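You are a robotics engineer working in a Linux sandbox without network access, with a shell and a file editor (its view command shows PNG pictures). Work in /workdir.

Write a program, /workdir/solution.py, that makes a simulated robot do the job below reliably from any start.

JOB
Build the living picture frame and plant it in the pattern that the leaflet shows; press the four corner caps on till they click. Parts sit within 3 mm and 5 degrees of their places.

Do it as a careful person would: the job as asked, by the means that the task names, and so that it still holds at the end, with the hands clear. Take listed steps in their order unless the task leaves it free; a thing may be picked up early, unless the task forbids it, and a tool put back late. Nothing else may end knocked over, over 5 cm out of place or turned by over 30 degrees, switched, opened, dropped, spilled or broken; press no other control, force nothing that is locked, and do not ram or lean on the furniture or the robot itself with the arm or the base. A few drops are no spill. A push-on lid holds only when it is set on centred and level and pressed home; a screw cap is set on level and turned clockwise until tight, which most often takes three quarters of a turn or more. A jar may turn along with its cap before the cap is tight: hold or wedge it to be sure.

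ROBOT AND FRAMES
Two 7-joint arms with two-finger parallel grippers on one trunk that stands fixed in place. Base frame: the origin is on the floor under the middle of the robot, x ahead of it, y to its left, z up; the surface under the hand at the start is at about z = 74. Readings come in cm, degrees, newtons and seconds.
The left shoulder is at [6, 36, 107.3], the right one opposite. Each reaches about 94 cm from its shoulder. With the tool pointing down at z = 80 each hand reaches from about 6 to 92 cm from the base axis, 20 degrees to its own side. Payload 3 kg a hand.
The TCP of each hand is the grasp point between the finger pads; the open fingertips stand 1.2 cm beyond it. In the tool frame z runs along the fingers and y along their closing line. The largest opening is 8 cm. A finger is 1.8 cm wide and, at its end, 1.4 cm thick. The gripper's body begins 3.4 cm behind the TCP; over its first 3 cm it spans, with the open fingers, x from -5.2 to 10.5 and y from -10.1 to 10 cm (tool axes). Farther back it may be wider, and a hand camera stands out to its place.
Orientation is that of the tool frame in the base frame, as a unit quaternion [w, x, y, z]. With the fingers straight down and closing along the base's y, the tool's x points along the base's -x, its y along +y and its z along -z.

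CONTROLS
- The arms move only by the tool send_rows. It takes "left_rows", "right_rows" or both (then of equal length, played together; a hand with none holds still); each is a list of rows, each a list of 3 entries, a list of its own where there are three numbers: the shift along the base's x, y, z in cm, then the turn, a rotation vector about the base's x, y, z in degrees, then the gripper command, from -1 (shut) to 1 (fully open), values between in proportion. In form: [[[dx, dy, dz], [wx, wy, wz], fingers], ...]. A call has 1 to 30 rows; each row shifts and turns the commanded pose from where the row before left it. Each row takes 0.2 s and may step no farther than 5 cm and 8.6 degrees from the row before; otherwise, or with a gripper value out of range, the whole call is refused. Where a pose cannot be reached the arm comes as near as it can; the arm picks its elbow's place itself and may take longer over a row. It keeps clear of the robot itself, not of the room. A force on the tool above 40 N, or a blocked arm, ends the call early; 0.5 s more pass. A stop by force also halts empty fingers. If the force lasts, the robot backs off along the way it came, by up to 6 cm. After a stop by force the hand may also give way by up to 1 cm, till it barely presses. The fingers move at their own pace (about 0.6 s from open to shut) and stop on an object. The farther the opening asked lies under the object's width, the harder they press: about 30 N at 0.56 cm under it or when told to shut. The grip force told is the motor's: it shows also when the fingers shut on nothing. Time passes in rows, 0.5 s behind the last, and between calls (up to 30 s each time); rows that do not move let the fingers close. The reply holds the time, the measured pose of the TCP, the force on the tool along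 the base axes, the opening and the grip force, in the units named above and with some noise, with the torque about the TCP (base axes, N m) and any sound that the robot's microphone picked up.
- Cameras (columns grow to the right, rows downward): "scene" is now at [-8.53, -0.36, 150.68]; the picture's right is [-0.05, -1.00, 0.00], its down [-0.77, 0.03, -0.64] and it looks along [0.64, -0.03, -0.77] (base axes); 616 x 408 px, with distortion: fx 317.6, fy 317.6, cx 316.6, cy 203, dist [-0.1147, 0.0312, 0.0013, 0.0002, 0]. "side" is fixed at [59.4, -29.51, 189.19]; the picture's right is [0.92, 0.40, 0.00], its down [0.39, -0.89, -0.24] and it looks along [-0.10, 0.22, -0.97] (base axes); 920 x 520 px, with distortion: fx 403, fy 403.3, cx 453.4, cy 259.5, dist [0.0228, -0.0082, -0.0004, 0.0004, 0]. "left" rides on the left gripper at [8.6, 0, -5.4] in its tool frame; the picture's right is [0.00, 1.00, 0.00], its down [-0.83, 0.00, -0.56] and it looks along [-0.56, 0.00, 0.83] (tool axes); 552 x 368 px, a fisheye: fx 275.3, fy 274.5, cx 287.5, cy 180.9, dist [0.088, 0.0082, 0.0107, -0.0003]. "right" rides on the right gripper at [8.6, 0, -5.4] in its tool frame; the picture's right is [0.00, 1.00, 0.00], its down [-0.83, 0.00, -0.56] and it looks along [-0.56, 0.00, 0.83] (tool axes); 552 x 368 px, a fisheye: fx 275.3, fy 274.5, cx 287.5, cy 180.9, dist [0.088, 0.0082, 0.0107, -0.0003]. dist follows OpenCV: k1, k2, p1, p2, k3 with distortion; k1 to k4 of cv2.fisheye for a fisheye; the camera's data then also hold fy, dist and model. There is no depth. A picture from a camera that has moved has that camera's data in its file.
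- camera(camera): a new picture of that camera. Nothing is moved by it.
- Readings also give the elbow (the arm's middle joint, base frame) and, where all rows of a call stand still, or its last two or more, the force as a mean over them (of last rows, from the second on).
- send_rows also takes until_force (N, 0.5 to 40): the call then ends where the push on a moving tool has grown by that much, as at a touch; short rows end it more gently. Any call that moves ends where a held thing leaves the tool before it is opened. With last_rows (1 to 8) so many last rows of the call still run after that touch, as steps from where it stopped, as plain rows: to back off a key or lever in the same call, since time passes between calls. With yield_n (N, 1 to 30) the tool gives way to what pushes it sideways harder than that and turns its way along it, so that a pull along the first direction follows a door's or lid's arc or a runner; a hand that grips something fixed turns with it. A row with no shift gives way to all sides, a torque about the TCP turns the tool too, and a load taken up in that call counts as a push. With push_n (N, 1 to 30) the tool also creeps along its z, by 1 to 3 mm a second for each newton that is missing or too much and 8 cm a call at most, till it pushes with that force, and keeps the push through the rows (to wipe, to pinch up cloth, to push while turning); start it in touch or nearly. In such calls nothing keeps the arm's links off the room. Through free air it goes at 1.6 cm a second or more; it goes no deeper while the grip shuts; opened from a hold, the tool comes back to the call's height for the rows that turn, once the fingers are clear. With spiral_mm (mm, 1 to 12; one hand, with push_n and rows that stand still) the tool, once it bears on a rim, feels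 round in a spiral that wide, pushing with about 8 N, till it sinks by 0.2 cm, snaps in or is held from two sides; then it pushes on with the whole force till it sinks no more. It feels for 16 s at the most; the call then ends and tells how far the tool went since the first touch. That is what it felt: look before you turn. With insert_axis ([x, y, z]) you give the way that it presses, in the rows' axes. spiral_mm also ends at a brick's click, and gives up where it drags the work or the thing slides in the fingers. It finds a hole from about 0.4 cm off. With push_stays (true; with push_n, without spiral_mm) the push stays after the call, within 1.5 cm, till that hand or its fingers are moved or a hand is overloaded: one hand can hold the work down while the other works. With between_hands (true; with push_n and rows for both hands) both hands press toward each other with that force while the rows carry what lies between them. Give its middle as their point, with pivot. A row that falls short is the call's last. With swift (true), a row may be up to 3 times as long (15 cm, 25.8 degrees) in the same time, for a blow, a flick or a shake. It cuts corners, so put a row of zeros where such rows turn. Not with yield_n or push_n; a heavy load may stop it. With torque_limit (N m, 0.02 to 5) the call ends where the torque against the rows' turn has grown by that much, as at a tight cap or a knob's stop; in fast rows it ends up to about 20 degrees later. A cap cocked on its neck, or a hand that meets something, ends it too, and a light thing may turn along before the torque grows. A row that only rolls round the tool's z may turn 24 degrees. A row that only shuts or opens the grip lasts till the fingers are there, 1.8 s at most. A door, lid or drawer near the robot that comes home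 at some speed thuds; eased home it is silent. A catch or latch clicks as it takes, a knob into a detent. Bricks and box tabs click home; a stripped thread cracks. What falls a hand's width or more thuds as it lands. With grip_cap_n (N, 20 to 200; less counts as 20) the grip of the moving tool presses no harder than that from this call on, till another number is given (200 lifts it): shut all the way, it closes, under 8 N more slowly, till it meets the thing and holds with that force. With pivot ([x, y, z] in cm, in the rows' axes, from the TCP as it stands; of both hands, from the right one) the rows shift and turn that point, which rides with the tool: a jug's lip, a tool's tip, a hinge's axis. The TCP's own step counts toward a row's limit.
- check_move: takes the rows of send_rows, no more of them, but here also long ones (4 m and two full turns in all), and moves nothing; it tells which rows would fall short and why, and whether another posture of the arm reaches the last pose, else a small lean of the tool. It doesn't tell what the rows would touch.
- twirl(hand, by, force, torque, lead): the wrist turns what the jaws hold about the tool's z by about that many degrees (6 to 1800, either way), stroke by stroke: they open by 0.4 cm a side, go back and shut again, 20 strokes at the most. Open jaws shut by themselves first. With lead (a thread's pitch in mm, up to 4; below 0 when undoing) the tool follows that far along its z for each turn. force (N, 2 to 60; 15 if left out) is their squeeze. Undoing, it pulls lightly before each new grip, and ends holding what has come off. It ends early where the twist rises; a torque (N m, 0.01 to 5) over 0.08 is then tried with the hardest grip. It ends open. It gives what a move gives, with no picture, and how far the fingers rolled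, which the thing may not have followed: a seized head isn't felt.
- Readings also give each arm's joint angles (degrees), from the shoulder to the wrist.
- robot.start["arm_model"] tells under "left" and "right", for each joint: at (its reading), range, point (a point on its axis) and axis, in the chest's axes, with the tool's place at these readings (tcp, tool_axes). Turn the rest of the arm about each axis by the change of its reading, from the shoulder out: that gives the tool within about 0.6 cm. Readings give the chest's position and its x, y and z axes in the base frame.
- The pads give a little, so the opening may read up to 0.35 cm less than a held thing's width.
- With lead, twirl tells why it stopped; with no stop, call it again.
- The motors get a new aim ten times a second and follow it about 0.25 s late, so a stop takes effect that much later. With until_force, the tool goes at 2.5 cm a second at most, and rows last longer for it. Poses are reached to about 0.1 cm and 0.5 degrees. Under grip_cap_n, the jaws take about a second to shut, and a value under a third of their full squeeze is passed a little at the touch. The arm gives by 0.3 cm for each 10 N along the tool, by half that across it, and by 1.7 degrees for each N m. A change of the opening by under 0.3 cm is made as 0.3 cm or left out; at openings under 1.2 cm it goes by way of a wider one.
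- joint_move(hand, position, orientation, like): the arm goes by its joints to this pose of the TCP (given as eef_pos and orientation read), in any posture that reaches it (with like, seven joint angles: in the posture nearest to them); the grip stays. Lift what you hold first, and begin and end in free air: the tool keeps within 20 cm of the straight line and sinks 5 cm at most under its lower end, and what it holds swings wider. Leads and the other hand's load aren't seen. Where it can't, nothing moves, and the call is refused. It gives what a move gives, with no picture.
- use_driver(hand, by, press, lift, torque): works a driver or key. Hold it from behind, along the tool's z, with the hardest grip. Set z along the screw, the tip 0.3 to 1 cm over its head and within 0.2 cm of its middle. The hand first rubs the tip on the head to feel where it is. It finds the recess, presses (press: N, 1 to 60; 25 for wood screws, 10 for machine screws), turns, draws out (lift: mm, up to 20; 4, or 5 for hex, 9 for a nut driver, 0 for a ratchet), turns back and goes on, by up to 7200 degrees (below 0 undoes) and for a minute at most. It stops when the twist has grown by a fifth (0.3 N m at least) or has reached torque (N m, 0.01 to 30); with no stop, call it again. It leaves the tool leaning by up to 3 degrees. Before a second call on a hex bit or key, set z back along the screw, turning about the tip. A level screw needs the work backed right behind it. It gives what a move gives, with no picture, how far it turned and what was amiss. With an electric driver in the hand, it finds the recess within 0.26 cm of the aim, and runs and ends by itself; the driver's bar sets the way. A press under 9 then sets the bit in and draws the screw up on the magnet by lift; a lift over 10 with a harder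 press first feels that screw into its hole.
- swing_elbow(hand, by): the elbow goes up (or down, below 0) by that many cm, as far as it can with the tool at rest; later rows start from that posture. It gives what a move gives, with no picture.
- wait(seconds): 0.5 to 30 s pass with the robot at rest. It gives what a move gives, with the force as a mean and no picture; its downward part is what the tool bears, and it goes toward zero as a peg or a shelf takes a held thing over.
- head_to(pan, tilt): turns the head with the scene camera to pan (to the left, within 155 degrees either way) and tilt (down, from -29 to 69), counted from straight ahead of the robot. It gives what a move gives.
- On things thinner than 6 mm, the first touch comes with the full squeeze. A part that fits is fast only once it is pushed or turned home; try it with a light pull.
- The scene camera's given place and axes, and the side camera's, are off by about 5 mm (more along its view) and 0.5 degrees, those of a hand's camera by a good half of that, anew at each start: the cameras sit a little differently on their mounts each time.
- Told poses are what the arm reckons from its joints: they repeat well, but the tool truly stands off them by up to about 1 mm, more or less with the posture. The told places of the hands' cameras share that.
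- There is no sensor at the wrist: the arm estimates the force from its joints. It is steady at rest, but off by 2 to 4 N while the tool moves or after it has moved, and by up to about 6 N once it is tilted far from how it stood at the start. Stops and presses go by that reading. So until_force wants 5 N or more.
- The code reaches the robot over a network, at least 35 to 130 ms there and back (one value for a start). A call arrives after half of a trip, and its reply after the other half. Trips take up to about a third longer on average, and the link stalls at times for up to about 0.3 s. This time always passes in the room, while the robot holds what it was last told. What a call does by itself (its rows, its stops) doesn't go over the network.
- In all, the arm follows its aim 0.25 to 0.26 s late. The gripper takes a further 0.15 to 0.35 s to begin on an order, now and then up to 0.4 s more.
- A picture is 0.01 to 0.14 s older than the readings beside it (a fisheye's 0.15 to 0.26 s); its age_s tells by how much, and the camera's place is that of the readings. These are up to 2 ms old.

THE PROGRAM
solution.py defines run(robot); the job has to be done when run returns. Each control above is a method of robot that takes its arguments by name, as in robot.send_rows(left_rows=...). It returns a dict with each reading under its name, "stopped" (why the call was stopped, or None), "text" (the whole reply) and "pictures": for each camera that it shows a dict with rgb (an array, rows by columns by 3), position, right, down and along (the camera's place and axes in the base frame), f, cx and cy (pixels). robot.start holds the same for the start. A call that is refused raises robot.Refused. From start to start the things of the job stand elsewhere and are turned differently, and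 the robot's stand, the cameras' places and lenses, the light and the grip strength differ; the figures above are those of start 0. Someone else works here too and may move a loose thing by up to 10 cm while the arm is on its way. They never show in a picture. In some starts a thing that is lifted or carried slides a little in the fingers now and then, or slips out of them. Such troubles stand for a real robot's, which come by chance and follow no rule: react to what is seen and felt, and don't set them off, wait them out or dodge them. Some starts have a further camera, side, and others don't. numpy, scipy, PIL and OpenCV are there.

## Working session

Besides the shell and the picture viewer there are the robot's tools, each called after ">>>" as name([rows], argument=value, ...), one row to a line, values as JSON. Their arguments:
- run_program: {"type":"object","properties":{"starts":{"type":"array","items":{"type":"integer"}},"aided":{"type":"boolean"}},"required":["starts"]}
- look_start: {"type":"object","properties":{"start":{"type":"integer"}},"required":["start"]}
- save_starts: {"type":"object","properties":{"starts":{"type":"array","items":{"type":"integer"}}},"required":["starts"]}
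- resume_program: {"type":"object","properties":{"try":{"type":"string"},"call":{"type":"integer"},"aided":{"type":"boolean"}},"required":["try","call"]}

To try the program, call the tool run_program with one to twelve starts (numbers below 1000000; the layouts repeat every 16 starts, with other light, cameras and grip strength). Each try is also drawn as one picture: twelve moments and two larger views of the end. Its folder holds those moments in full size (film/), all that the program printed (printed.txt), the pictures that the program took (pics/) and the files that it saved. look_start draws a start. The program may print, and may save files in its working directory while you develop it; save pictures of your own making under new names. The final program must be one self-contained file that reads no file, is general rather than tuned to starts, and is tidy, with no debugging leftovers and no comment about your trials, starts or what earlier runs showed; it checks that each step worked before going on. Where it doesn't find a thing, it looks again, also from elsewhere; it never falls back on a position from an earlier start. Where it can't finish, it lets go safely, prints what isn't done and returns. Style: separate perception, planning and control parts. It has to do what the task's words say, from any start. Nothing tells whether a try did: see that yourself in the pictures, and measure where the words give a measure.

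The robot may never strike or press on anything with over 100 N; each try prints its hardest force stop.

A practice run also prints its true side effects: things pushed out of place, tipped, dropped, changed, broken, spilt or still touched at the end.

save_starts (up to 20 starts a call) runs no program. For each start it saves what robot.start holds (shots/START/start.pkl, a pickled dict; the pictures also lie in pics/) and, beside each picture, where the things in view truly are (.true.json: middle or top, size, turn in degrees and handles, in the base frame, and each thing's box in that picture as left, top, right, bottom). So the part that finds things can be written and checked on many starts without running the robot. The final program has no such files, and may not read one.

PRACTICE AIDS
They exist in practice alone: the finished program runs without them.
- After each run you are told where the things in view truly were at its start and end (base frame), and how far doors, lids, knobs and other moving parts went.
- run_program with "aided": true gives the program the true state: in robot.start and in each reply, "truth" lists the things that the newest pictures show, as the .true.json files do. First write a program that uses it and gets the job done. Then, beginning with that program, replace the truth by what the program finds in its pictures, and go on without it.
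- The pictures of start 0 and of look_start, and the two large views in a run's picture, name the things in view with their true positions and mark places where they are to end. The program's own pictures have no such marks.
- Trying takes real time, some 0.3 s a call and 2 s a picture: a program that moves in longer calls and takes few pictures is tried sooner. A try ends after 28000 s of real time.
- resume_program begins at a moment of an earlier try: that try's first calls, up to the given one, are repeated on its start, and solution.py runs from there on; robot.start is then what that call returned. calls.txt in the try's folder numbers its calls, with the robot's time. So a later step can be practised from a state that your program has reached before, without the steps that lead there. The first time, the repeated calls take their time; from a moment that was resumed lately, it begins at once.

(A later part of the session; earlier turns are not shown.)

```bash
cd /workdir; cat src/10_geometry.py src/20_kit.py src/30_views.py
```

```text
"""Builds the living picture frame and plants it in the pattern of the leaflet.

The file has five parts: geometry, the kit's models, perception, planning and
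control; the job itself comes last. Lengths are in cm, angles in degrees, and a
pose is a 4 x 4 matrix in the robot's base frame unless it says otherwise.
"""
import itertools
from collections import Counter
from contextlib import suppress
from dataclasses import dataclass, field, replace
from functools import cache, cached_property

import cv2
import numpy as np
from scipy.ndimage import uniform_filter
from scipy.optimize import linear_sum_assignment
from scipy.spatial.transform import Rotation

# ======================================================================
# Geometry
# ======================================================================

X, Y, Z = np.eye(3)


def unit(vectors):
    return vectors / np.maximum(np.linalg.norm(vectors, axis=-1, keepdims=True), 1e-9)


def make_pose(axes=np.eye(3), place=(0.0, 0.0, 0.0)):
    pose = np.zeros(max(np.shape(axes)[:-2], np.shape(place)[:-1], key=len) + (4, 4))
    pose[..., :3, :3], pose[..., :3, 3], pose[..., 3, 3] = axes, place, 1.0
    return pose


def shift(*place):
    return make_pose(place=np.ravel(place))


def raised(poses, height):
    return shift(0, 0, height) @ poses


def turn(axis, degrees):
    vectors = unit(np.asarray(axis, float)) * np.asarray(degrees, float)[..., None]
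    return make_pose(Rotation.from_rotvec(vectors, degrees=True).as_matrix())


def small_motion(steps):
    """The pose for three shifts followed by a rotation vector."""
    steps = np.asarray(steps, float)
    return make_pose(Rotation.from_rotvec(steps[..., 3:], degrees=True).as_matrix(), steps[..., :3])


def rotation_vector(pose):
    return Rotation.from_matrix(pose[..., :3, :3]).as_rotvec(degrees=True)


def inverse(pose):
    return np.linalg.inv(pose)


def carry(pose, points):
    """The points as the pose, or each of several poses, places them."""
    if pose.ndim == 2:
        return points @ pose[:3, :3].T + pose[:3, 3]
    return points @ pose[:, :3, :3].transpose(0, 2, 1) + pose[:, None, :3, 3]


def angle_between(a, b):
    return np.degrees(np.arccos(np.clip(np.sum(unit(a) * unit(b), axis=-1), -1.0, 1.0)))


def swing(source, target):
    """The least turn that takes one direction into another."""
    axis = np.cross(source, target)
    return turn(axis if np.linalg.norm(axis) > 1e-6 else X, angle_between(source, target))


def turned_in_place(pose, rotation):
    return make_pose(rotation[..., :3, :3] @ pose[..., :3, :3], pose[..., :3, 3])


def distance(a, b):
    return float(np.linalg.norm(a[:3, 3] - b[:3, 3]))


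def small_size(motion):
    """One measure for a small motion, in which 10 degrees count as much as 1 cm."""
    return float(np.linalg.norm(motion[:3, 3]) + np.linalg.norm(rotation_vector(motion)) / 10)


class Boxes:
    """A set of oriented boxes, the stand-in for anything solid."""

    def __init__(self, poses=(), halves=()):
        self.poses = np.reshape(np.asarray(poses, float), (-1, 4, 4))
        self.halves = np.reshape(np.asarray(halves, float), (-1, 3))

    @classmethod
    def spanning(cls, *spans):
        """Boxes along the axes, each given as (x0, x1, y0, y1, z0, z1)."""
        spans = np.reshape(spans, (-1, 3, 2))
        return cls([shift(span.mean(1)) for span in spans], np.abs(np.diff(spans)) / 2)

    @classmethod
    def union(cls, sets):
        return sum(sets, cls())

    def __add__(self, other):
        return Boxes(np.concatenate([self.poses, other.poses]), np.concatenate([self.halves, other.halves]))

    def moved(self, pose):
        return Boxes(pose @ self.poses, self.halves)

    def grown(self, margin):
        return Boxes(self.poses, np.maximum(self.halves + margin, 0.01))

    def near(self, point, radius):
        keep = np.linalg.norm(np.maximum(np.abs(self.local(point[None])[:, 0]) - self.halves, 0), axis=1) < radius
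        return Boxes(self.poses[keep], self.halves[keep])

    def local(self, points):
        """The points in every box's own frame: boxes x points x 3."""
        return (points[None] - self.poses[:, None, :3, 3]) @ self.poses[:, :3, :3]

    def corners(self):
        signs = np.array(list(itertools.product((-1, 1), repeat=3)))
        return carry(self.poses, signs * self.halves[:, None])

    def pieces(self, length):
        """The same solid, cut into boxes that are no longer than this."""
        poses, halves = [], []
        for pose, half in zip(self.poses, self.halves):
            counts = np.ceil(2 * half / length).astype(int)
            for index in np.ndindex(*counts):
                poses.append(pose @ shift((2 * np.array(index) + 1 - counts) * half / counts))
                halves.append(half / counts)
        return Boxes(poses, halves)

    def contain(self, points):
        inside = np.zeros(len(points), bool)
        for pose, half in zip(self.poses, self.halves):
            inside |= (np.abs((points - pose[:3, 3]) @ pose[:3, :3]) < half).all(1)
        return inside

    def hide(self, eye, points):
        """For each point, whether a box lies between it and the eye."""
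        start = self.local(eye[None])
        ray = self.local(points) - start
        ray[np.abs(ray) < 1e-9] = 1e-9
        middle, spread = -start / ray, self.halves[:, None] / np.abs(ray)
        enter, leave = (middle - spread).max(2), (middle + spread).min(2)
        return ((enter < leave) & (enter < 1) & (leave > 0)).any(0)

    def clearance(self, others, poses, enough=2.0):
        """The gap to the other boxes for each pose of these (below 0: they overlap)."""
        if len(poses) > 400:
            batches = np.array_split(poses, len(poses) // 400 + 1)
            return np.concatenate([self.clearance(others, batch, enough) for batch in batches])
        result = np.full(len(poses), enough)
        for own, half in zip(self.poses, self.halves):
            placed = poses @ own
            offsets = others.local(placed[:, :3, 3])
            apart = np.linalg.norm(np.maximum(np.abs(offsets) - others.halves[:, None], 0), axis=2)
            box, row = np.nonzero(apart < np.linalg.norm(half) + enough)
            axes = others.poses[box, :3, :3].transpose(0, 2, 1) @ placed[row, :3, :3]
            np.minimum.at(result, row, separation(others.halves[box], half, axes, offsets[box, row]))
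        return result


def separation(half_a, half_b, axes, offset):
    """The widest gap along any separating axis; box b has these axes and this offset in box a's frame."""
    own = np.broadcast_to(np.eye(3), axes.shape)
    theirs = axes.transpose(0, 2, 1)
    crossed = np.cross(own[:, :, None], theirs[:, None]).reshape(-1, 9, 3)
    tests = unit(np.concatenate([own, theirs, crossed], axis=1))
    gaps = np.abs(tests @ offset[:, :, None])[..., 0] - (np.abs(tests) @ half_a[:, :, None])[..., 0]
    gaps -= np.abs(tests @ axes) @ half_b
    return np.where(np.linalg.norm(tests, axis=2) > 0.5, gaps, -np.inf).max(1)
# ======================================================================
# The kit, the workplace and the hand
# ======================================================================

PIN_X, PIN_Y, PIN_HEIGHT = 6.4, 12.2, 4.95
BOARD_THICKNESS, GROOVE_DEPTH, FRAME_HEIGHT, CELL_PITCH = 1.2, 0.4, 4.0, 5.8
MAT_THICKNESS, WALL_GAP = 0.9, 14.7
CROWN_HEIGHT = 3.1   # of the middle of a plant's leaves, over the middle of its soil
LEAFLET_SIZE, LEAFLET_GAP, LEAFLET_LEAN = (42.0, 29.7), 15.3, 30.0


def outline_edges(rings, spacing):
    """Samples the edges of the solid that these closed rings span.

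    Each row holds a point, the edge's direction and the normals of the two faces that meet there.
    """
    rings = np.asarray(rings, float)
    ahead = np.roll(rings, -1, axis=1)
    axis = unit(np.cross(rings[0], ahead[0]).sum(0))
    if axis @ (rings[-1] - rings[0]).mean(0) < 0:
        return outline_edges(rings[::-1], spacing)
    walls = unit(np.cross(ahead[:-1] - rings[:-1] + ahead[1:] - rings[1:], rings[1:] - rings[:-1]))
    lid = np.broadcast_to(axis, walls[:1].shape)
    faces = np.concatenate([-lid, walls, lid])
    edges = [(rings, ahead, faces[:-1], faces[1:]), (rings[:-1], rings[1:], walls, np.roll(walls, 1, axis=1))]
    rows = []
    for group in edges:
        for start, end, first, second in zip(*(part.reshape(-1, 3) for part in group)):
            count = max(1, round(np.linalg.norm(end - start) / spacing))
            rows += [(start + (end - start) * (i + 0.5) / count, unit(end - start), first, second)
                     for i in range(count)]
    return np.array(rows)


def marking_edges(ring, normal, spacing):
    """Samples a closed line that lies in a face, such as the rim of a hole."""
    rows = []
    for start, end in zip(ring, np.roll(ring, -1, axis=0)):
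        count = max(1, round(np.linalg.norm(end - start) / spacing))
        rows += [(start + (end - start) * (i + 0.5) / count, unit(end - start), normal, normal) for i in range(count)]
    return np.array(rows)


def circle(radius, x, y, z, count=16):
    angles = np.arange(count) * 2 * np.pi / count
    return np.stack([x + radius * np.cos(angles), y + radius * np.sin(angles), np.full(count, z)], axis=1)


def rectangle(half_x, half_y, z):
    return np.array([(-half_x, -half_y, z), (half_x, -half_y, z), (half_x, half_y, z), (-half_x, half_y, z)])


def rounded_square(half, radius, z):
    angles = np.radians([quarter * 90 + step * 30 for quarter in range(4) for step in range(4)])
    centres = np.repeat([(1, 1), (-1, 1), (-1, -1), (1, -1)], 4, axis=0) * (half - radius)
    return np.c_[centres + radius * np.c_[np.cos(angles), np.sin(angles)], np.full(16, z)]


def round_block(radius, bottom, top):
    return Boxes.union(Boxes.spanning((-radius, radius, -0.55 * radius, 0.55 * radius, bottom, top)).moved(turn(Z, angle))
                       for angle in (0, 60, 120))


def slat_edges(half_profile, thickness, holes=()):
    """A slat along x, from the half of its side view at positive x, listed from the bottom up."""
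    profile = list(half_profile) + [(-x, z) for x, z in reversed(half_profile)]
    rings = [[(x, y, z) for x, z in profile] for y in (-thickness / 2, thickness / 2)]
    rims = [marking_edges(circle(0.39, side * x, 0, z, 12), Z * facing, 1.0)
            for x, z, facing in holes for side in (-1, 1)]
    return np.concatenate([outline_edges(rings, 0.45), *rims])


@dataclass(eq=False)
class Kind:
    """A sort of part. Its frame has x along its length and z up, as it sits in the finished picture."""
    name: str
    materials: tuple
    count: int
    edges: np.ndarray
    body: Boxes
    bites: tuple          # how far the fingertips may reach down it, the best first
    entry: float          # how far over its seat it may first touch something
    symmetry: int = 2
    rounding: float = 0.0
    taper: float = 0.0    # how far it may rock between the pads, because its sides slant
    crown: Boxes = field(default_factory=Boxes)
    bearing: Boxes = None  # where flat pads get a hold on it, if that is not all of its body

    @cached_property
    def solid(self):
        return self.body + self.crown

    @cached_property
    def half(self):
        return np.abs(self.edges[:, 0]).max((0,))

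    @cached_property
    def core(self):
        """Boxes that lie inside the body and may hide its edges."""
        return self.body.grown(-0.13) if self.is_slat else Boxes()

    @property
    def is_slat(self):
        return self.symmetry == 2

    @cached_property
    def rests(self):
        """The ways in which the part may lie: upright, on its side and upside down."""
        return np.array([turn(X, angle) for angle in (0, 90, 180)])

    def depth(self, poses):
        """How far the part's lowest point lies under its middle."""
        return -(poses[..., 2, :3] @ self.edges[::2, 0].T).min(-1)

    @cached_property
    def twins(self):
        """The turns that leave the part looking the same."""
        return np.array([turn(Z, 360 * k / self.symmetry) for k in range(self.symmetry)])


def notch(middle):
    return [(middle + 0.65, 1.9), (middle + 0.45, 1.7), (middle + 0.45, 0.2),
            (middle - 0.45, 0.2), (middle - 0.45, 1.7), (middle - 0.65, 1.9)]


CAP_PROFILE = ((0.88, -0.76), (0.88, 0.44), (0.65, 0.64), (0.25, 0.76))
PLUG_PROFILE = ((1.85, -1.5), (2.04, -1.32), (2.27, 1.26), (2.18, 1.5))
LONG_SIDE = Kind(
    "long side", ("red",), 2,
    slat_edges([(13.2, -2), (13.2, 0), (11.2, 0), (11.2, 2)], 2.0, [(PIN_Y, 0, 1), (PIN_Y, -2, -1)]),
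    Boxes.spanning((-13.2, 13.2, -1, 1, -2, 0), (-11.2, 11.2, -1, 1, -2, 2)), (2.3, 1.7, 0.95, 0.62), 4.95, rounding=0.1)
SHORT_SIDE = Kind(
    "short side", ("red",), 2,
    slat_edges([(5.4, -2), (5.4, 0), (7.4, 0), (7.4, 2)], 2.0, [(PIN_X, 2, 1), (PIN_X, 0, -1)]),
    Boxes.spanning((-7.4, 7.4, -1, 1, 0, 2), (-5.4, 5.4, -1, 1, -2, 2)), (2.3, 1.7, 0.95, 0.62), 2.95, rounding=0.1)
LONG_DIVIDER = Kind(
    "long divider", ("pale",), 1,
    slat_edges([(11.05, -1.9), (11.15, -1.8), (11.15, 1.65), (10.9, 1.9), *notch(CELL_PITCH), *notch(0)[:3]], 0.8),
    Boxes.spanning((-11.15, 11.15, -0.4, 0.4, -1.9, 0.2),
                   *[(side * a, side * b, -0.4, 0.4, -1.9, 1.9) for a, b in ((0.45, 5.35), (6.25, 11.15))
                     for side in (-1, 1)]), (2.2, 1.6, 0.65), 4.4)
SHORT_DIVIDER = Kind(
    "short divider", ("pale",), 3,
    slat_edges([(0.45, 0), (0.45, -1.5), (0.65, -1.7), (5.15, -1.7), (5.3, -1.55), (5.3, 1.45), (5.05, 1.7)], 0.8),
    Boxes.spanning((-5.3, 5.3, -0.4, 0.4, 0, 1.7),
                   *[(side * 0.45, side * 5.3, -0.4, 0.4, -1.7, 1.7) for side in (-1, 1)]), (2.0, 1.5, 0.65), 4.0)
CAP = Kind(
    "cap", ("brass", "gold"), 4,
    np.concatenate([outline_edges([circle(radius, 0, 0, z, 24) for radius, z in CAP_PROFILE], 0.25),
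                    marking_edges(circle(0.33, 0, 0, -0.76, 12), -Z, 1.0)]),
    round_block(0.85, -0.74, 0.74), (1.2, 1.4, 0.95), 0.95, symmetry=24,
    bearing=Boxes.spanning((-0.12, 0.12, -0.9, 0.9, -0.76, 0.44), (-0.25, 0.25, -0.25, 0.25, -0.76, 0.76)))
PLUG = Kind(
    "plug", ("soil",), 8,
    np.concatenate([outline_edges([rounded_square(half, 0.6, z) for half, z in PLUG_PROFILE], 0.3),
                    *[marking_edges(carry(side, np.array([(2.27, -1.6, 1.26), (2.27, 1.6, 1.26)])), side[:3, 0], 0.6)
                      for side in turn(Z, (0, 90, 180, 270))]]),
    Boxes.spanning((-2.22, 2.22, -1.85, 1.85, -1.45, 1.5), (-1.85, 1.85, -2.22, 2.22, -1.45, 1.5)),
    (0.9, 2.2), 4.0, symmetry=4, taper=3.5,
    crown=Boxes.spanning((-0.5, 0.5, -0.5, 0.5, 1.5, 2.5)) + round_block(1.85, 2.2, 3.4) + round_block(1.35, 3.0, 4.45))
KINDS = (LONG_SIDE, SHORT_SIDE, CAP, LONG_DIVIDER, SHORT_DIVIDER, PLUG)

# The board's frame lies in the middle of its top, with x towards the leaflet and y to the left.
PINS = [(x * PIN_X, y * PIN_Y) for x in (1, -1) for y in (1, -1)]
CELLS = [(x * CELL_PITCH, y * CELL_PITCH) for x in (0.5, -0.5) for y in (1.5, 0.5, -0.5, -1.5)]
BOARD = Kind(
    "base board", ("pale",), 1,
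    np.concatenate([outline_edges([rectangle(7.4, 13.2, z) for z in (-BOARD_THICKNESS, 0)], 0.5),
                    marking_edges(rectangle(0.45, 11.2, 0), Z, 0.7)]),
    Boxes.spanning((-7.4, 7.4, -13.2, 13.2, -BOARD_THICKNESS, 0)), (), 0.0,
    crown=Boxes.spanning(*[(x - 0.3, x + 0.3, y - 0.3, y + 0.3, 0, PIN_HEIGHT) for x, y in PINS]))

# The hand in the tool's frame.
FINGERTIP = 1.2
CAMERA_MOUNT = make_pose(np.array([(0, 1, 0), (-0.8274, 0, -0.5616), (-0.5616, 0, 0.8274)]).T, (8.6, 0, -5.4))
POINTING_DOWN = turn(Y, 180)
PALM = Boxes.spanning((-2.3, 2.3, -10.2, 10.2, -7.0, -3.4), (-3.2, 3.2, -10.4, 10.4, -11.5, -6.5),
                      (-5.2, -2.0, -1.9, 1.9, -8.1, -4.2))
CAMERA_BODY = Boxes.spanning((7.3, 11.3, -1.7, 1.7, -8.4, -4.6), (3.0, 8.0, -1.0, 1.0, -10.0, -6.3))
WRIST = Boxes.spanning((-6.5, 6.5, -8.5, 8.5, -15.0, -10.5), (-5.5, 5.5, -5.5, 5.5, -29.0, -15.0))


def fingers(opening):
    inner = opening / 2
    one = Boxes.spanning((-0.9, 0.9, inner, inner + 1.45, -0.8, FINGERTIP),
                         (-1.05, 1.05, inner + 1.0, inner + 2.65, -3.5, -2.3))
    one += Boxes([shift(0, inner + 1.56, -0.72) @ turn(X, 19.4)], [(0.95, 0.5, 1.85)])
    return one + one.moved(turn(Z, 180))


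def hand_boxes(opening):
    return fingers(opening) + PALM + CAMERA_BODY + WRIST
# ======================================================================
# Perception: pictures
# ======================================================================


# A colour is the log of red over green, of blue over green, and of green, each less that of the mat.
# Per material: its mean, and its spread towards grey, round grey and in brightness.
GREY = np.array([0.23, 0.10])
MATERIALS = {
    "mat": ((0.0, 0.0, 0.0), (0.045, 0.035, 0.5)),
    "table": ((0.275, 0.04, 0.55), (0.04, 0.025, 0.45)),
    "grey": ((0.22, 0.10, -0.3), (0.04, 0.04, 1.0)),
    "red": ((0.66, -0.22, -0.5), (0.08, 0.045, 0.55)),
    "pale": ((0.465, -0.235, 0.15), (0.06, 0.035, 0.45)),
    "soil": ((0.43, -0.11, -0.85), (0.06, 0.045, 0.5)),
    "brass": ((0.40, -0.80, -0.6), (0.25, 0.09, 0.8)),
    "gold": ((0.36, -0.42, 0.05), (0.12, 0.04, 0.35)),
    "green": ((-0.01, -0.19, -0.2), (0.09, 0.04, 0.35)),
    "blue": ((0.15, 0.13, 0.0), (0.06, 0.035, 0.35)),
    "purple": ((0.43, 0.32, -0.35), (0.06, 0.04, 0.4)),
}
PLANTS = ("gold", "green", "blue", "purple")
BACKGROUND = ("mat", "table", "grey")


def colour_of(rgb):
    logs = np.log(rgb + 1.0)
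    return np.stack([logs[..., 0] - logs[..., 1], logs[..., 2] - logs[..., 1], logs[..., 1]], axis=-1)


def likelihood(colours, burnt, material):
    """Where red, or red and green, are burnt out, they may in truth be as bright as the material would have them."""
    mean, spread = MATERIALS[material]
    offsets = colours - np.float32(mean)
    offsets[burnt[..., 0] & (offsets[..., 0] < 0), 0] = 0
    offsets[burnt[..., 1] & (offsets[..., 1] > 0), 1] = 0
    a, b = unit(mean[:2] - GREY)
    sheen = 0.25 * np.linalg.norm(mean[:2] - GREY)  # the brighter a surface looks, the greyer
    axes = np.array([(a, -b, 0), (b, a, 0), (sheen, 0, 1)]) / spread
    squares = np.square(offsets @ axes.astype(np.float32)).sum(-1)
    return (1 + squares / 8) ** -5.5 / np.float32(np.prod(spread))


class Eye:
    """What is known of one camera: how it really sits on its mount, and how it renders the mat's colour."""

    def __init__(self):
        self.correction = np.eye(4)
        self.mat_colour = np.zeros(3)


class View:
    """One picture. For a hand's camera it also keeps the tool's pose and the fingers' opening."""

    def __init__(self, picture, eye, tool_place=None, opening=8.0):
        self.rgb = np.asarray(picture["rgb"])
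        self.eye = eye
        self.focal = np.array([picture["f"], picture.get("fy", picture["f"])], float)
        self.centre = np.array([picture["cx"], picture["cy"]], float)
        self.distortion = np.r_[picture.get("dist", ()), np.zeros(5)][:5]
        self.fisheye = picture.get("model") == "fisheye"
        axes = Rotation.from_matrix(np.array([picture[name] for name in ("right", "down", "along")]).T).as_matrix()
        self.told = make_pose(axes, picture["position"])
        self.tool, self.cover = None, Boxes()
        if tool_place is not None:
            self.tool = make_pose((self.told @ inverse(CAMERA_MOUNT))[:3, :3], tool_place)
            self.told = self.tool @ CAMERA_MOUNT
            self.cover = (fingers(opening + 0.45).grown(0.15) + PALM.grown(0.3)).moved(self.tool)

    @property
    def pose(self):
        return self.told @ self.eye.correction

    def lens(self, points):
        """Pixels of points that are given in the camera's frame."""
        k = self.distortion
        if self.fisheye:
            radius = np.hypot(points[..., 0], points[..., 1]) + 1e-9
            angle = np.minimum(np.arctan2(radius, points[..., 2]), 1.6)
            square = angle * angle
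            scale = angle * (1 + square * (k[0] + square * (k[1] + square * (k[2] + square * k[3])))) / radius
            return points[..., :2] * scale[..., None] * self.focal + self.centre
        x, y = np.moveaxis(points[..., :2] / np.maximum(points[..., 2:], 1e-3), -1, 0)
        square = np.minimum(x * x + y * y, 2.0)
        scale = 1 + square * (k[0] + square * (k[1] + square * k[4]))
        bent = (x * scale + 2 * k[2] * x * y + k[3] * (square + 2 * x * x),
                y * scale + k[2] * (square + 2 * y * y) + 2 * k[3] * x * y)
        return np.stack(bent, axis=-1) * self.focal + self.centre

    def project(self, points):
        return self.lens(carry(inverse(self.pose), points))

    def frames(self, pixels, border=2):
        return ((pixels >= border) & (pixels <= np.array(self.rgb.shape[1::-1]) - 1 - border)).all(-1)

    def shows(self, points, blockers=Boxes()):
        return self.frames(self.project(points)) & ~(self.cover + blockers).hide(self.pose[:3, 3], points)

    def silhouette(self, boxes):
        """The pixels that these boxes cover."""
        mask = np.zeros(self.rgb.shape[:2], np.uint8)
        for corners in self.project(boxes.pieces(5.0).corners()):
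            if self.frames(corners, -60).any():
                cv2.fillConvexPoly(mask, cv2.convexHull(np.round(corners).astype(np.int32)), 1)
        return mask > 0

    @cached_property
    def unobstructed(self):
        return ~self.silhouette(self.cover)

    def smooth(self, sigma):
        return cv2.GaussianBlur(self.rgb.astype(np.float32), (0, 0), sigma)

    @cached_property
    def sharp(self):
        return self.smooth(0.7)

    def colours(self):
        return colour_of(self.smooth(0.9)) - self.eye.mat_colour.astype(np.float32)

    @cached_property
    def shares(self):
        colours, bright = self.colours(), self.smooth(0.9) > (247, 245, 225)
        burnt = bright[..., :2] & ~bright[..., 2:]
        odds = np.array([likelihood(colours, burnt, material) for material in MATERIALS])
        return dict(zip(MATERIALS, np.uint8(255 * odds / odds.sum(0))))

    def material(self, *names):
        """For each pixel, the chance that it shows one of these materials."""
        return sum(self.shares[name].astype(np.float32) for name in names) / 255

    def specks(self):
        """The picture's fine pattern of light and dark, much the same in any light."""
        return np.log(self.smooth(0.8).mean(2) + 8) - np.log(self.smooth(3.0).mean(2) + 8)

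    @cached_property
    def grain(self):
        """How steep a change in brightness the picture's noise alone makes."""
        return float(np.median(np.linalg.norm(np.diff(self.sharp[::4], axis=1), axis=2)))


def sample(image, pixels):
    """The image's values at these pixels, of any shape."""
    flat = pixels.reshape(-1, 2).astype(np.float32)
    padded = np.zeros((-(-len(flat) // 1024) * 1024 or 1024, 2), np.float32)
    padded[:len(flat)] = np.clip(flat, -1e4, 1e4)
    values = cv2.remap(image, padded.reshape(-1, 1024, 2), None, cv2.INTER_LINEAR, borderMode=cv2.BORDER_REPLICATE)
    return values.reshape(len(padded), -1)[:len(flat)].reshape(pixels.shape[:-1] + image.shape[2:])


def plane_grid(pose, half_x, half_y, step):
    """Points of the pose's x-y plane; rows run along x and columns along y."""
    x, y = np.meshgrid(np.arange(-half_x, half_x + 1e-6, step), np.arange(-half_y, half_y + 1e-6, step), indexing="ij")
    return carry(pose, np.stack([x, y, np.zeros_like(x)], axis=-1))
```

```bash
cd /workdir; cat src/35_fit.py src/40_bench.py
```

```text
# ======================================================================
# Perception: fitting a model to the edges in pictures
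# ======================================================================

EDGE_NOISE = 1.5                                             # pixels
POSTURE_NOISE = np.array([0.03, 0.03, 0.03, 0.06, 0.06, 0.06])   # of a camera's told pose
MOUNT_NOISE = np.array([0.3, 0.3, 0.7, 0.35, 0.35, 0.35])
SEARCH_STEP = 0.5                                            # pixels


class Trace:
    """The edges of a model that one view should show, and where that view has them."""

    def __init__(self, kind, pose, view, blockers):
        points, directions, first, second = kind.edges.transpose(1, 0, 2)
        eye = carry(inverse(pose), view.pose[:3, 3])
        rays = unit(points - eye)
        facing = np.stack([-(first * rays).sum(1), -(second * rays).sum(1)])
        outline = (facing.max(0) > 0) & (facing.min(0) <= 0)
        bend = (first * second).sum(1)
        marking = (bend > 0.999) & (facing.min(0) > 0.25)
        crease = (bend < 0.75) & (facing.min(0) > 0.18)
        across = unit(np.cross(directions, rays))
        across *= np.where((across * (first + second)).sum(1) < 0, -1, 1)[:, None]
        points = points + kind.rounding * (np.where(outline[:, None], across, unit(first + second))
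                                           - (first + second) / (1 + bend)[:, None]) * ~marking[:, None]
        keep = np.flatnonzero(outline | marking | crease)
        own = (kind.core + kind.crown.grown(0.15)).moved(pose)
        keep = keep[view.shows(carry(pose, points[keep]), blockers + own)]
        self.kind, self.view, self.points = kind, view, points[keep]
        self.outline, self.crosswise = outline[keep], np.abs(directions[keep, 0]) < 0.7
        grazing = (bend < 0.5) & (facing.max(0) < 0.18)
        self.trust = np.select([outline & grazing, crease], [0.25, 0.5], 1.0)[keep]
        self.pixels = view.project(carry(pose, self.points))
        along = unit(view.project(carry(pose, self.points + 0.01 * directions[keep])) - self.pixels)
        outward = view.project(carry(pose, self.points + 0.01 * across[keep])) - self.pixels
        self.normals = along[:, ::-1] * (1, -1)
        self.normals *= np.where((self.normals * outward).sum(1) < 0, -1, 1)[:, None]
        self.offsets = self.weights = np.zeros(len(keep))

    def profiles(self, image, offsets):
        along = self.normals[:, ::-1] * (1, -1)
        lines = self.pixels[:, None] + offsets[:, None] * self.normals[:, None]
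        return sum(sample(image, lines + side * along[:, None]) for side in (-1.0, 0.0, 1.0)) / 3

    def take_peaks(self, strength, offsets, reach):
        """Keeps the strongest peak of each line, nearer ones preferred."""
        inner = strength[:, 1:-1]
        peaks = (inner >= strength[:, :-2]) & (inner > strength[:, 2:])
        merit = peaks * inner * np.exp(-0.5 * (offsets[1:-1] / (0.7 * reach)) ** 2)
        rows, best = np.arange(len(merit)), merit.argmax(1) + 1
        left, top, right = (strength[rows, best + side] for side in (-1, 0, 1))
        between = np.clip(0.5 * (left - right) / np.minimum(left - 2 * top + right, -1e-9), -1, 1)
        self.offsets = offsets[best] + between * (offsets[1] - offsets[0])
        return np.where(merit.max(1) > 0, top, 0.0)

    def find_edges(self, reach):
        """Looks along each normal for a step in colour."""
        offsets = np.arange(-reach - 1.5, reach + 1.6, SEARCH_STEP)
        colours = self.profiles(self.view.sharp, offsets)
        steps = colours[:, 2:] - colours[:, :-2]
        grey = steps.mean(2, keepdims=True)
        strength = np.linalg.norm(grey + 2.0 * (steps - grey), axis=2)
        top = self.take_peaks(strength, offsets[1:-1], reach)
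        floor = 1.5 * self.view.grain + 0.8
        self.weights = np.clip(top / floor - 1, 0, 1) * self.trust

    def find_borders(self, reach):
        """Looks along each outline's normal for the place where the part's material ends."""
        offsets = np.arange(-reach - 4.0, reach + 4.1, 1.0)
        share = self.profiles(self.view.material(*self.kind.materials), offsets)
        kernel = np.array([[1, 1, 1, 0, -1, -1, -1]], np.float32) / 3
        strength = cv2.filter2D(share, -1, kernel)[:, 3:-3] if len(share) else share[:, 3:-3]
        self.weights = np.clip(2 * self.take_peaks(strength, offsets[3:-3], reach) - 0.4, 0, 1) * self.outline

    def linearise(self, pose, pivot, camera):
        """Misfits in pixels, and how they change with small motions about the pivot and of the camera."""
        points = carry(inverse(camera) @ pose, self.points)
        pixels = self.view.lens(points + np.array([np.zeros(3), X, Y, Z])[:, None] * 1e-3)
        slope = ((pixels[1:] - pixels[0]) * self.normals).sum(2).T / 1e-3
        misfit = ((pixels[0] - self.pixels) * self.normals).sum(1) - self.offsets
        own = slope @ camera[:3, :3].T @ pivot[:3, :3]
        arms = carry(inverse(pivot) @ pose, self.points)
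        return misfit, np.c_[own, np.radians(np.cross(arms, own))], -np.c_[slope, np.radians(np.cross(points, slope))]

    def matches(self, tolerance):
        """For each point, whether an edge lies within about so many pixels of it."""
        self.find_edges(2.5)
        return self.weights / self.trust * np.exp(-0.5 * (self.offsets / tolerance) ** 2)

    def votes(self):
        """For each point of the outline: whether an edge lies there, the material's share inside and outside,
        and whether the point belongs to an end of the part."""
        shares = self.profiles(self.view.material(*self.kind.materials), np.array([-3.0, 3.0]))
        return np.c_[self.matches(1.2), shares, self.crosswise][self.outline]


def fit_pose(kind, guess, views, spread, borders=(), edges=(3.0, 1.5), blockers=Boxes(), pivot=None, calibrate=False):
    """Refines a pose, first on the material's borders and then on edges, within the reaches given in pixels.

    The spread tells how far the guess may be off along and about the pivot's axes, which are the base
    frame's unless told otherwise. With calibrate, the mount of the views' camera is corrected as well.
    """
    pivot = shift(guess[:3, 3]) if pivot is None else pivot
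    eye, pose, offset = views[0].eye, guess, inverse(pivot) @ guess
    noise = np.r_[spread, MOUNT_NOISE if calibrate else np.full(6, 1e-4), np.tile(POSTURE_NOISE, len(views))]
    state = np.zeros(len(noise))
    if calibrate:
        state[6:12] = np.r_[eye.correction[:3, 3], rotation_vector(eye.correction)]
    for finder, reach in [(Trace.find_borders, r) for r in borders] + [(Trace.find_edges, r) for r in edges]:
        traces = [Trace(kind, pose, view, blockers) for view in views]
        for trace in traces:
            finder(trace, reach)
        for tolerance in (reach, 0.6 * reach, 0.4 * reach):
            normal, pull = np.diag(noise ** -2.0), -state / noise ** 2
            for index, trace in enumerate(traces):
                own = np.arange(6) + 12 + 6 * index
                misfit, by_model, by_camera = trace.linearise(pose, pivot, trace.view.pose @ small_motion(state[own]))
                weights = trace.weights / (1 + (misfit / tolerance) ** 2) ** 2 / EDGE_NOISE ** 2
                rows, columns = np.c_[by_model, by_camera, by_camera], np.r_[:12, own]
                normal[np.ix_(columns, columns)] += rows.T @ (rows * weights[:, None])
                pull[columns] -= rows.T @ (weights * misfit)
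            step = np.linalg.solve(normal, pull)
            state += step
            pivot = pivot @ small_motion(step[:6])
            pose = pivot @ offset
            if calibrate:
                eye.correction = small_motion(state[6:12])
    return pose


def baldness(kind, pose, views, blockers):
    """For a plug: how much soil and wood the views show where its leaves should be."""
    if kind is not PLUG:
        return 0.0
    points, cover = carry(pose, circle(1.0, 0, 0, CROWN_HEIGHT, 12)), (blockers + kind.body.moved(pose)).grown(-0.3)
    bare = np.concatenate([sample(view.material("soil", "red", "pale"), view.project(points[view.shows(points, cover)]))
                           for view in views])
    return float(bare.sum() / max(len(bare), 1))


def support(kind, pose, views, blockers=Boxes()):
    """How well outline and colour bear a part out, from 0 to 1. Little outline in view counts as little support.

    A slat's long edges fit anywhere along it, so its ends have to fit as well.
    """
    edge, inside, outside, ends = np.concatenate([Trace(kind, pose, view, blockers).votes() for view in views]).T
    votes, count = edge * (0.7 + 0.3 * inside), max(len(edge), 15)
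    by_edges = votes.sum() / count
    if kind.is_slat and ends.sum() > 5:
        by_edges = min(by_edges, 0.4 * by_edges + 0.6 * votes @ ends / ends.sum() + 0.1)
    by_colour = (edge * np.maximum(inside, 0.3) + inside * (1 - outside)).sum() / (2 * count)
    return float(by_edges + by_colour) / 2 - 0.6 * max(baldness(kind, pose, views, blockers) - 0.22, 0)


def agreement(kind, pose, views, blockers):
    """For a part that is expected there: the share of its edges, along and across it, that the pictures show."""
    traces = [Trace(kind, pose, view, blockers) for view in views]
    found, crosswise = np.concatenate([np.c_[trace.matches(2.0), trace.crosswise] for trace in traces]).T
    share = found.sum() / max(len(found), 15, 0.04 * len(kind.edges))
    groups = [group for group in (found[crosswise > 0], found[crosswise == 0]) if len(group) > 5]
    return float(min([share] + [(share + group.mean()) / 2 + 0.05 for group in groups]))


def filling(kind, pose, views, blockers):
    """How much of what lies just inside a part's outline looks like its material."""
    inside = np.concatenate([Trace(kind, pose, view, blockers).votes()[:, 1] for view in views])
    return float(inside.sum() / max(len(inside), 5))
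# ======================================================================
# Perception: the workplace
# ======================================================================

SURFACE_HEIGHT = 74.0


def spot_board(view):
    """Rough poses of the base board, the best first: a patch of pale wood in a ring of green mat."""
    step, level = 0.5, SURFACE_HEIGHT + MAT_THICKNESS + BOARD_THICKNESS
    grid = plane_grid(shift(62, 0, level), 45, 55, step)
    pixels = view.project(grid)
    redness = sample(view.colours(), pixels)[..., 0]
    redness = np.clip(redness - np.percentile(redness[view.frames(pixels)], 4), 0, 0.42)
    found = []
    for yaw in range(-40, 41, 5):
        x, y, _ = np.abs(np.moveaxis(plane_grid(turn(Z, -yaw), 20, 20, step), -1, 0))
        inside, ring = (x < 7) & (y < 13), (x < 11) & (y < 16.5) & ((x > 8.5) | (y > 14))
        score = cv2.filter2D(redness, -1, (inside / inside.sum() - ring / ring.sum()).astype(np.float32))
        found.append((score.max(), shift(grid.reshape(-1, 3)[score.argmax()]) @ turn(Z, yaw)))
    score, pose = max(found, key=lambda entry: entry[0])
    return pose if score > 0.17 else None


def learn_mat_colour(board, views):
    """Takes the greenest third of what lies round the board for the mat's colour in this camera."""
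    points = plane_grid(board @ shift(0, 0, -BOARD_THICKNESS), 14, 20, 0.7).reshape(-1, 3)
    colours = np.concatenate([sample(colour_of(view.smooth(2.0)), view.project(points[view.shows(points)]))
                              for view in views])
    green = colours[colours[:, 0] < np.percentile(colours[:, 0], 15) + 0.08]
    views[0].eye.mat_colour = np.median(green, axis=0)


def calibrate_on_board(guess, views, level_known=False):
    """The board's pose as this hand's camera sees it, or None; corrects the camera's mount on the way."""
    learn_mat_colour(guess, views)
    eye, results = views[0].eye, []
    for rise in (0.0,) if level_known else (0.0, -1.0, 1.0):
        eye.correction = np.eye(4)
        pose = fit_pose(BOARD, raised(guess, rise), views, (2, 2, 0.01, 0.03, 0.03, 5),
                        borders=(30, 18, 10, 6), edges=(), calibrate=True)
        pose = fit_pose(BOARD, pose, views, (1, 1, 0.01 if level_known else 1, 0.03, 0.03, 2),
                        (5, 4), (3, 2, 1.5, 1.5), calibrate=True)
        results.append((agreement(BOARD, pose, views, Boxes()), pose, eye.correction))
    score, pose, eye.correction = max(results, key=lambda entry: entry[0])
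    return pose if score > 0.75 else None


def ground_picture(views, grid, *materials):
    """For each point of a grid, the mean chance over the views that it shows these materials."""
    total, count = np.zeros(grid.shape[:2]), np.zeros(grid.shape[:2])
    for view in views:
        pixels = view.project(grid)
        seen = view.frames(pixels) * sample(view.unobstructed.astype(np.float32), pixels)
        total += seen * sample(view.material(*materials), pixels)
        count += seen
    return total / np.maximum(count, 1)


def measure_mat(board, views):
    """The mat's extent in the board's frame, as x0, x1, y0, y1."""
    step, half_x, half_y = 0.25, 45, 65
    grid = plane_grid(board @ shift(0, 0, -BOARD_THICKNESS), half_x, half_y, step)
    green = cv2.morphologyEx(np.uint8(ground_picture(views, grid, "mat", "green") > 0.4), cv2.MORPH_OPEN, np.ones((7, 7)))
    x, y = (np.flatnonzero(green.sum(axis) * step > 6) * step for axis in (1, 0))
    return np.r_[x[[0, -1]] - half_x, y[[0, -1]] - half_y] + np.tile((-step / 2, step / 2), 2)


def read_pattern(leaflet, view):
    """The plants of the leaflet's picture from above, far row first and each row from the left, or None."""
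    step = 0.06
    grid = plane_grid(leaflet, LEAFLET_SIZE[1] / 2 + 2, LEAFLET_SIZE[0] / 2 + 2, step)[::-1, ::-1]
    pixels = view.project(grid)
    seen = view.frames(pixels) & (sample(view.unobstructed.astype(np.float32), pixels) > 0.5)
    drawn = np.uint8(seen & (sample(view.material("red", "pale", "soil", "brass", "gold"), pixels) > 0.5))
    outlines, _ = cv2.findContours(cv2.morphologyEx(drawn, cv2.MORPH_CLOSE, np.ones((7, 7))),
                                   cv2.RETR_EXTERNAL, cv2.CHAIN_APPROX_SIMPLE)
    for outline in sorted(outlines, key=cv2.contourArea, reverse=True):
        left, top, width, height = cv2.boundingRect(outline)
        square_on = cv2.contourArea(cv2.convexHull(outline)) > 0.88 * width * height
        if not (square_on and width * step > 7 and 1.55 < width / height < 2.05):
            continue
        colours = sample(view.colours(), pixels)
        scale = np.array([height / 14.8, width / 26.4])
        plants = []
        for x, y in CELLS:
            row, column = np.array([top + height / 2, left + width / 2]) - scale * (x, y)
            patch = colours[int(row - scale[0]):int(row + scale[0]), int(column - scale[1]):int(column + scale[1])]
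            plants.append(np.median(patch[patch[..., 2] >= np.percentile(patch[..., 2], 60)], axis=0))
        names = name_plants(plants, PLANTS * 2)
        return names if all(names) else None
    return None


def name_plants(colours, names):
    """Shares the names out among these colours of leaves, by their hue; one that suits none gets no name."""
    hues = np.array([MATERIALS[name][0][:2] for name in names]) - GREY
    misfit = angle_between((np.array(colours)[:, :2] - GREY)[:, None], hues[None])
    return [names[column] if misfit[row, column] < 55 else "" for row, column in zip(*linear_sum_assignment(misfit))]


class Bench:
    """The base board, which may slide, and what stays in place: the mat, the table, the leaflet and the wall."""

    def __init__(self, board):
        self.board = board
        self.site = board       # where the board stood at first; the surroundings are given in this frame
        self.mat = (-25.0, 35.0, -45.0, 45.0)
        self.stands = Boxes()

    @property
    def level(self):
        return self.board[2, 3]

    @property
    def leaflet(self):
        foot = self.site @ shift(LEAFLET_GAP, 0, -BOARD_THICKNESS)
        return foot @ turn(Y, LEAFLET_LEAN - 90) @ shift(LEAFLET_SIZE[1] / 2, 0, 0)

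    @property
    def screen(self):
        return Boxes([self.leaflet @ shift(0, 0, -0.3)], [(LEAFLET_SIZE[1] / 2, LEAFLET_SIZE[0] / 2, 0.3)])

    @property
    def solids(self):
        mat, table = -BOARD_THICKNESS, -BOARD_THICKNESS - MAT_THICKNESS
        trays = (-5, 60, self.mat[3] + 8, self.mat[3] + 50, table, table + 5)
        wall = (-60, 60, -80, self.mat[2] - WALL_GAP, -10, 90)
        fixed = Boxes.spanning((*self.mat, table - 3, mat), (-40, 60, -90, 90, table - 10, table), trays, wall)
        return fixed.moved(self.site) + BOARD.solid.moved(self.board) + self.stands + self.screen

    @property
    def clutter(self):
        """The layer over the table in which a part may be, wherever it has been moved to."""
        return Boxes.spanning((-40, 60, -90, 90, -10, 5.6)).moved(self.site)

    def add_stand(self, divider):
        """Notes the four little blocks that an upright divider stands between."""
        x = 0.7 * divider.kind.half[0]
        blocks = Boxes.spanning(*[(end - 0.9, end + 0.9, -1.1, 1.1, 0, 0.9) for end in (-x, x)])
        self.stands += blocks.moved(divider.pose @ shift(0, 0, -divider.kind.half[2]))

    def on_mat(self, points):
        on_site = carry(inverse(self.site), points)[..., :2]
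        return ((on_site > self.mat[::2]) & (on_site < self.mat[1::2])).all(-1)

    def ground(self, points):
        """The height of the board, the mat or the table under each point."""
        off_board = (np.abs(carry(inverse(self.board), points)[..., :2]) > BOARD.half[:2]).any(-1)
        return self.level - BOARD_THICKNESS * off_board - MAT_THICKNESS * ~self.on_mat(points)
```

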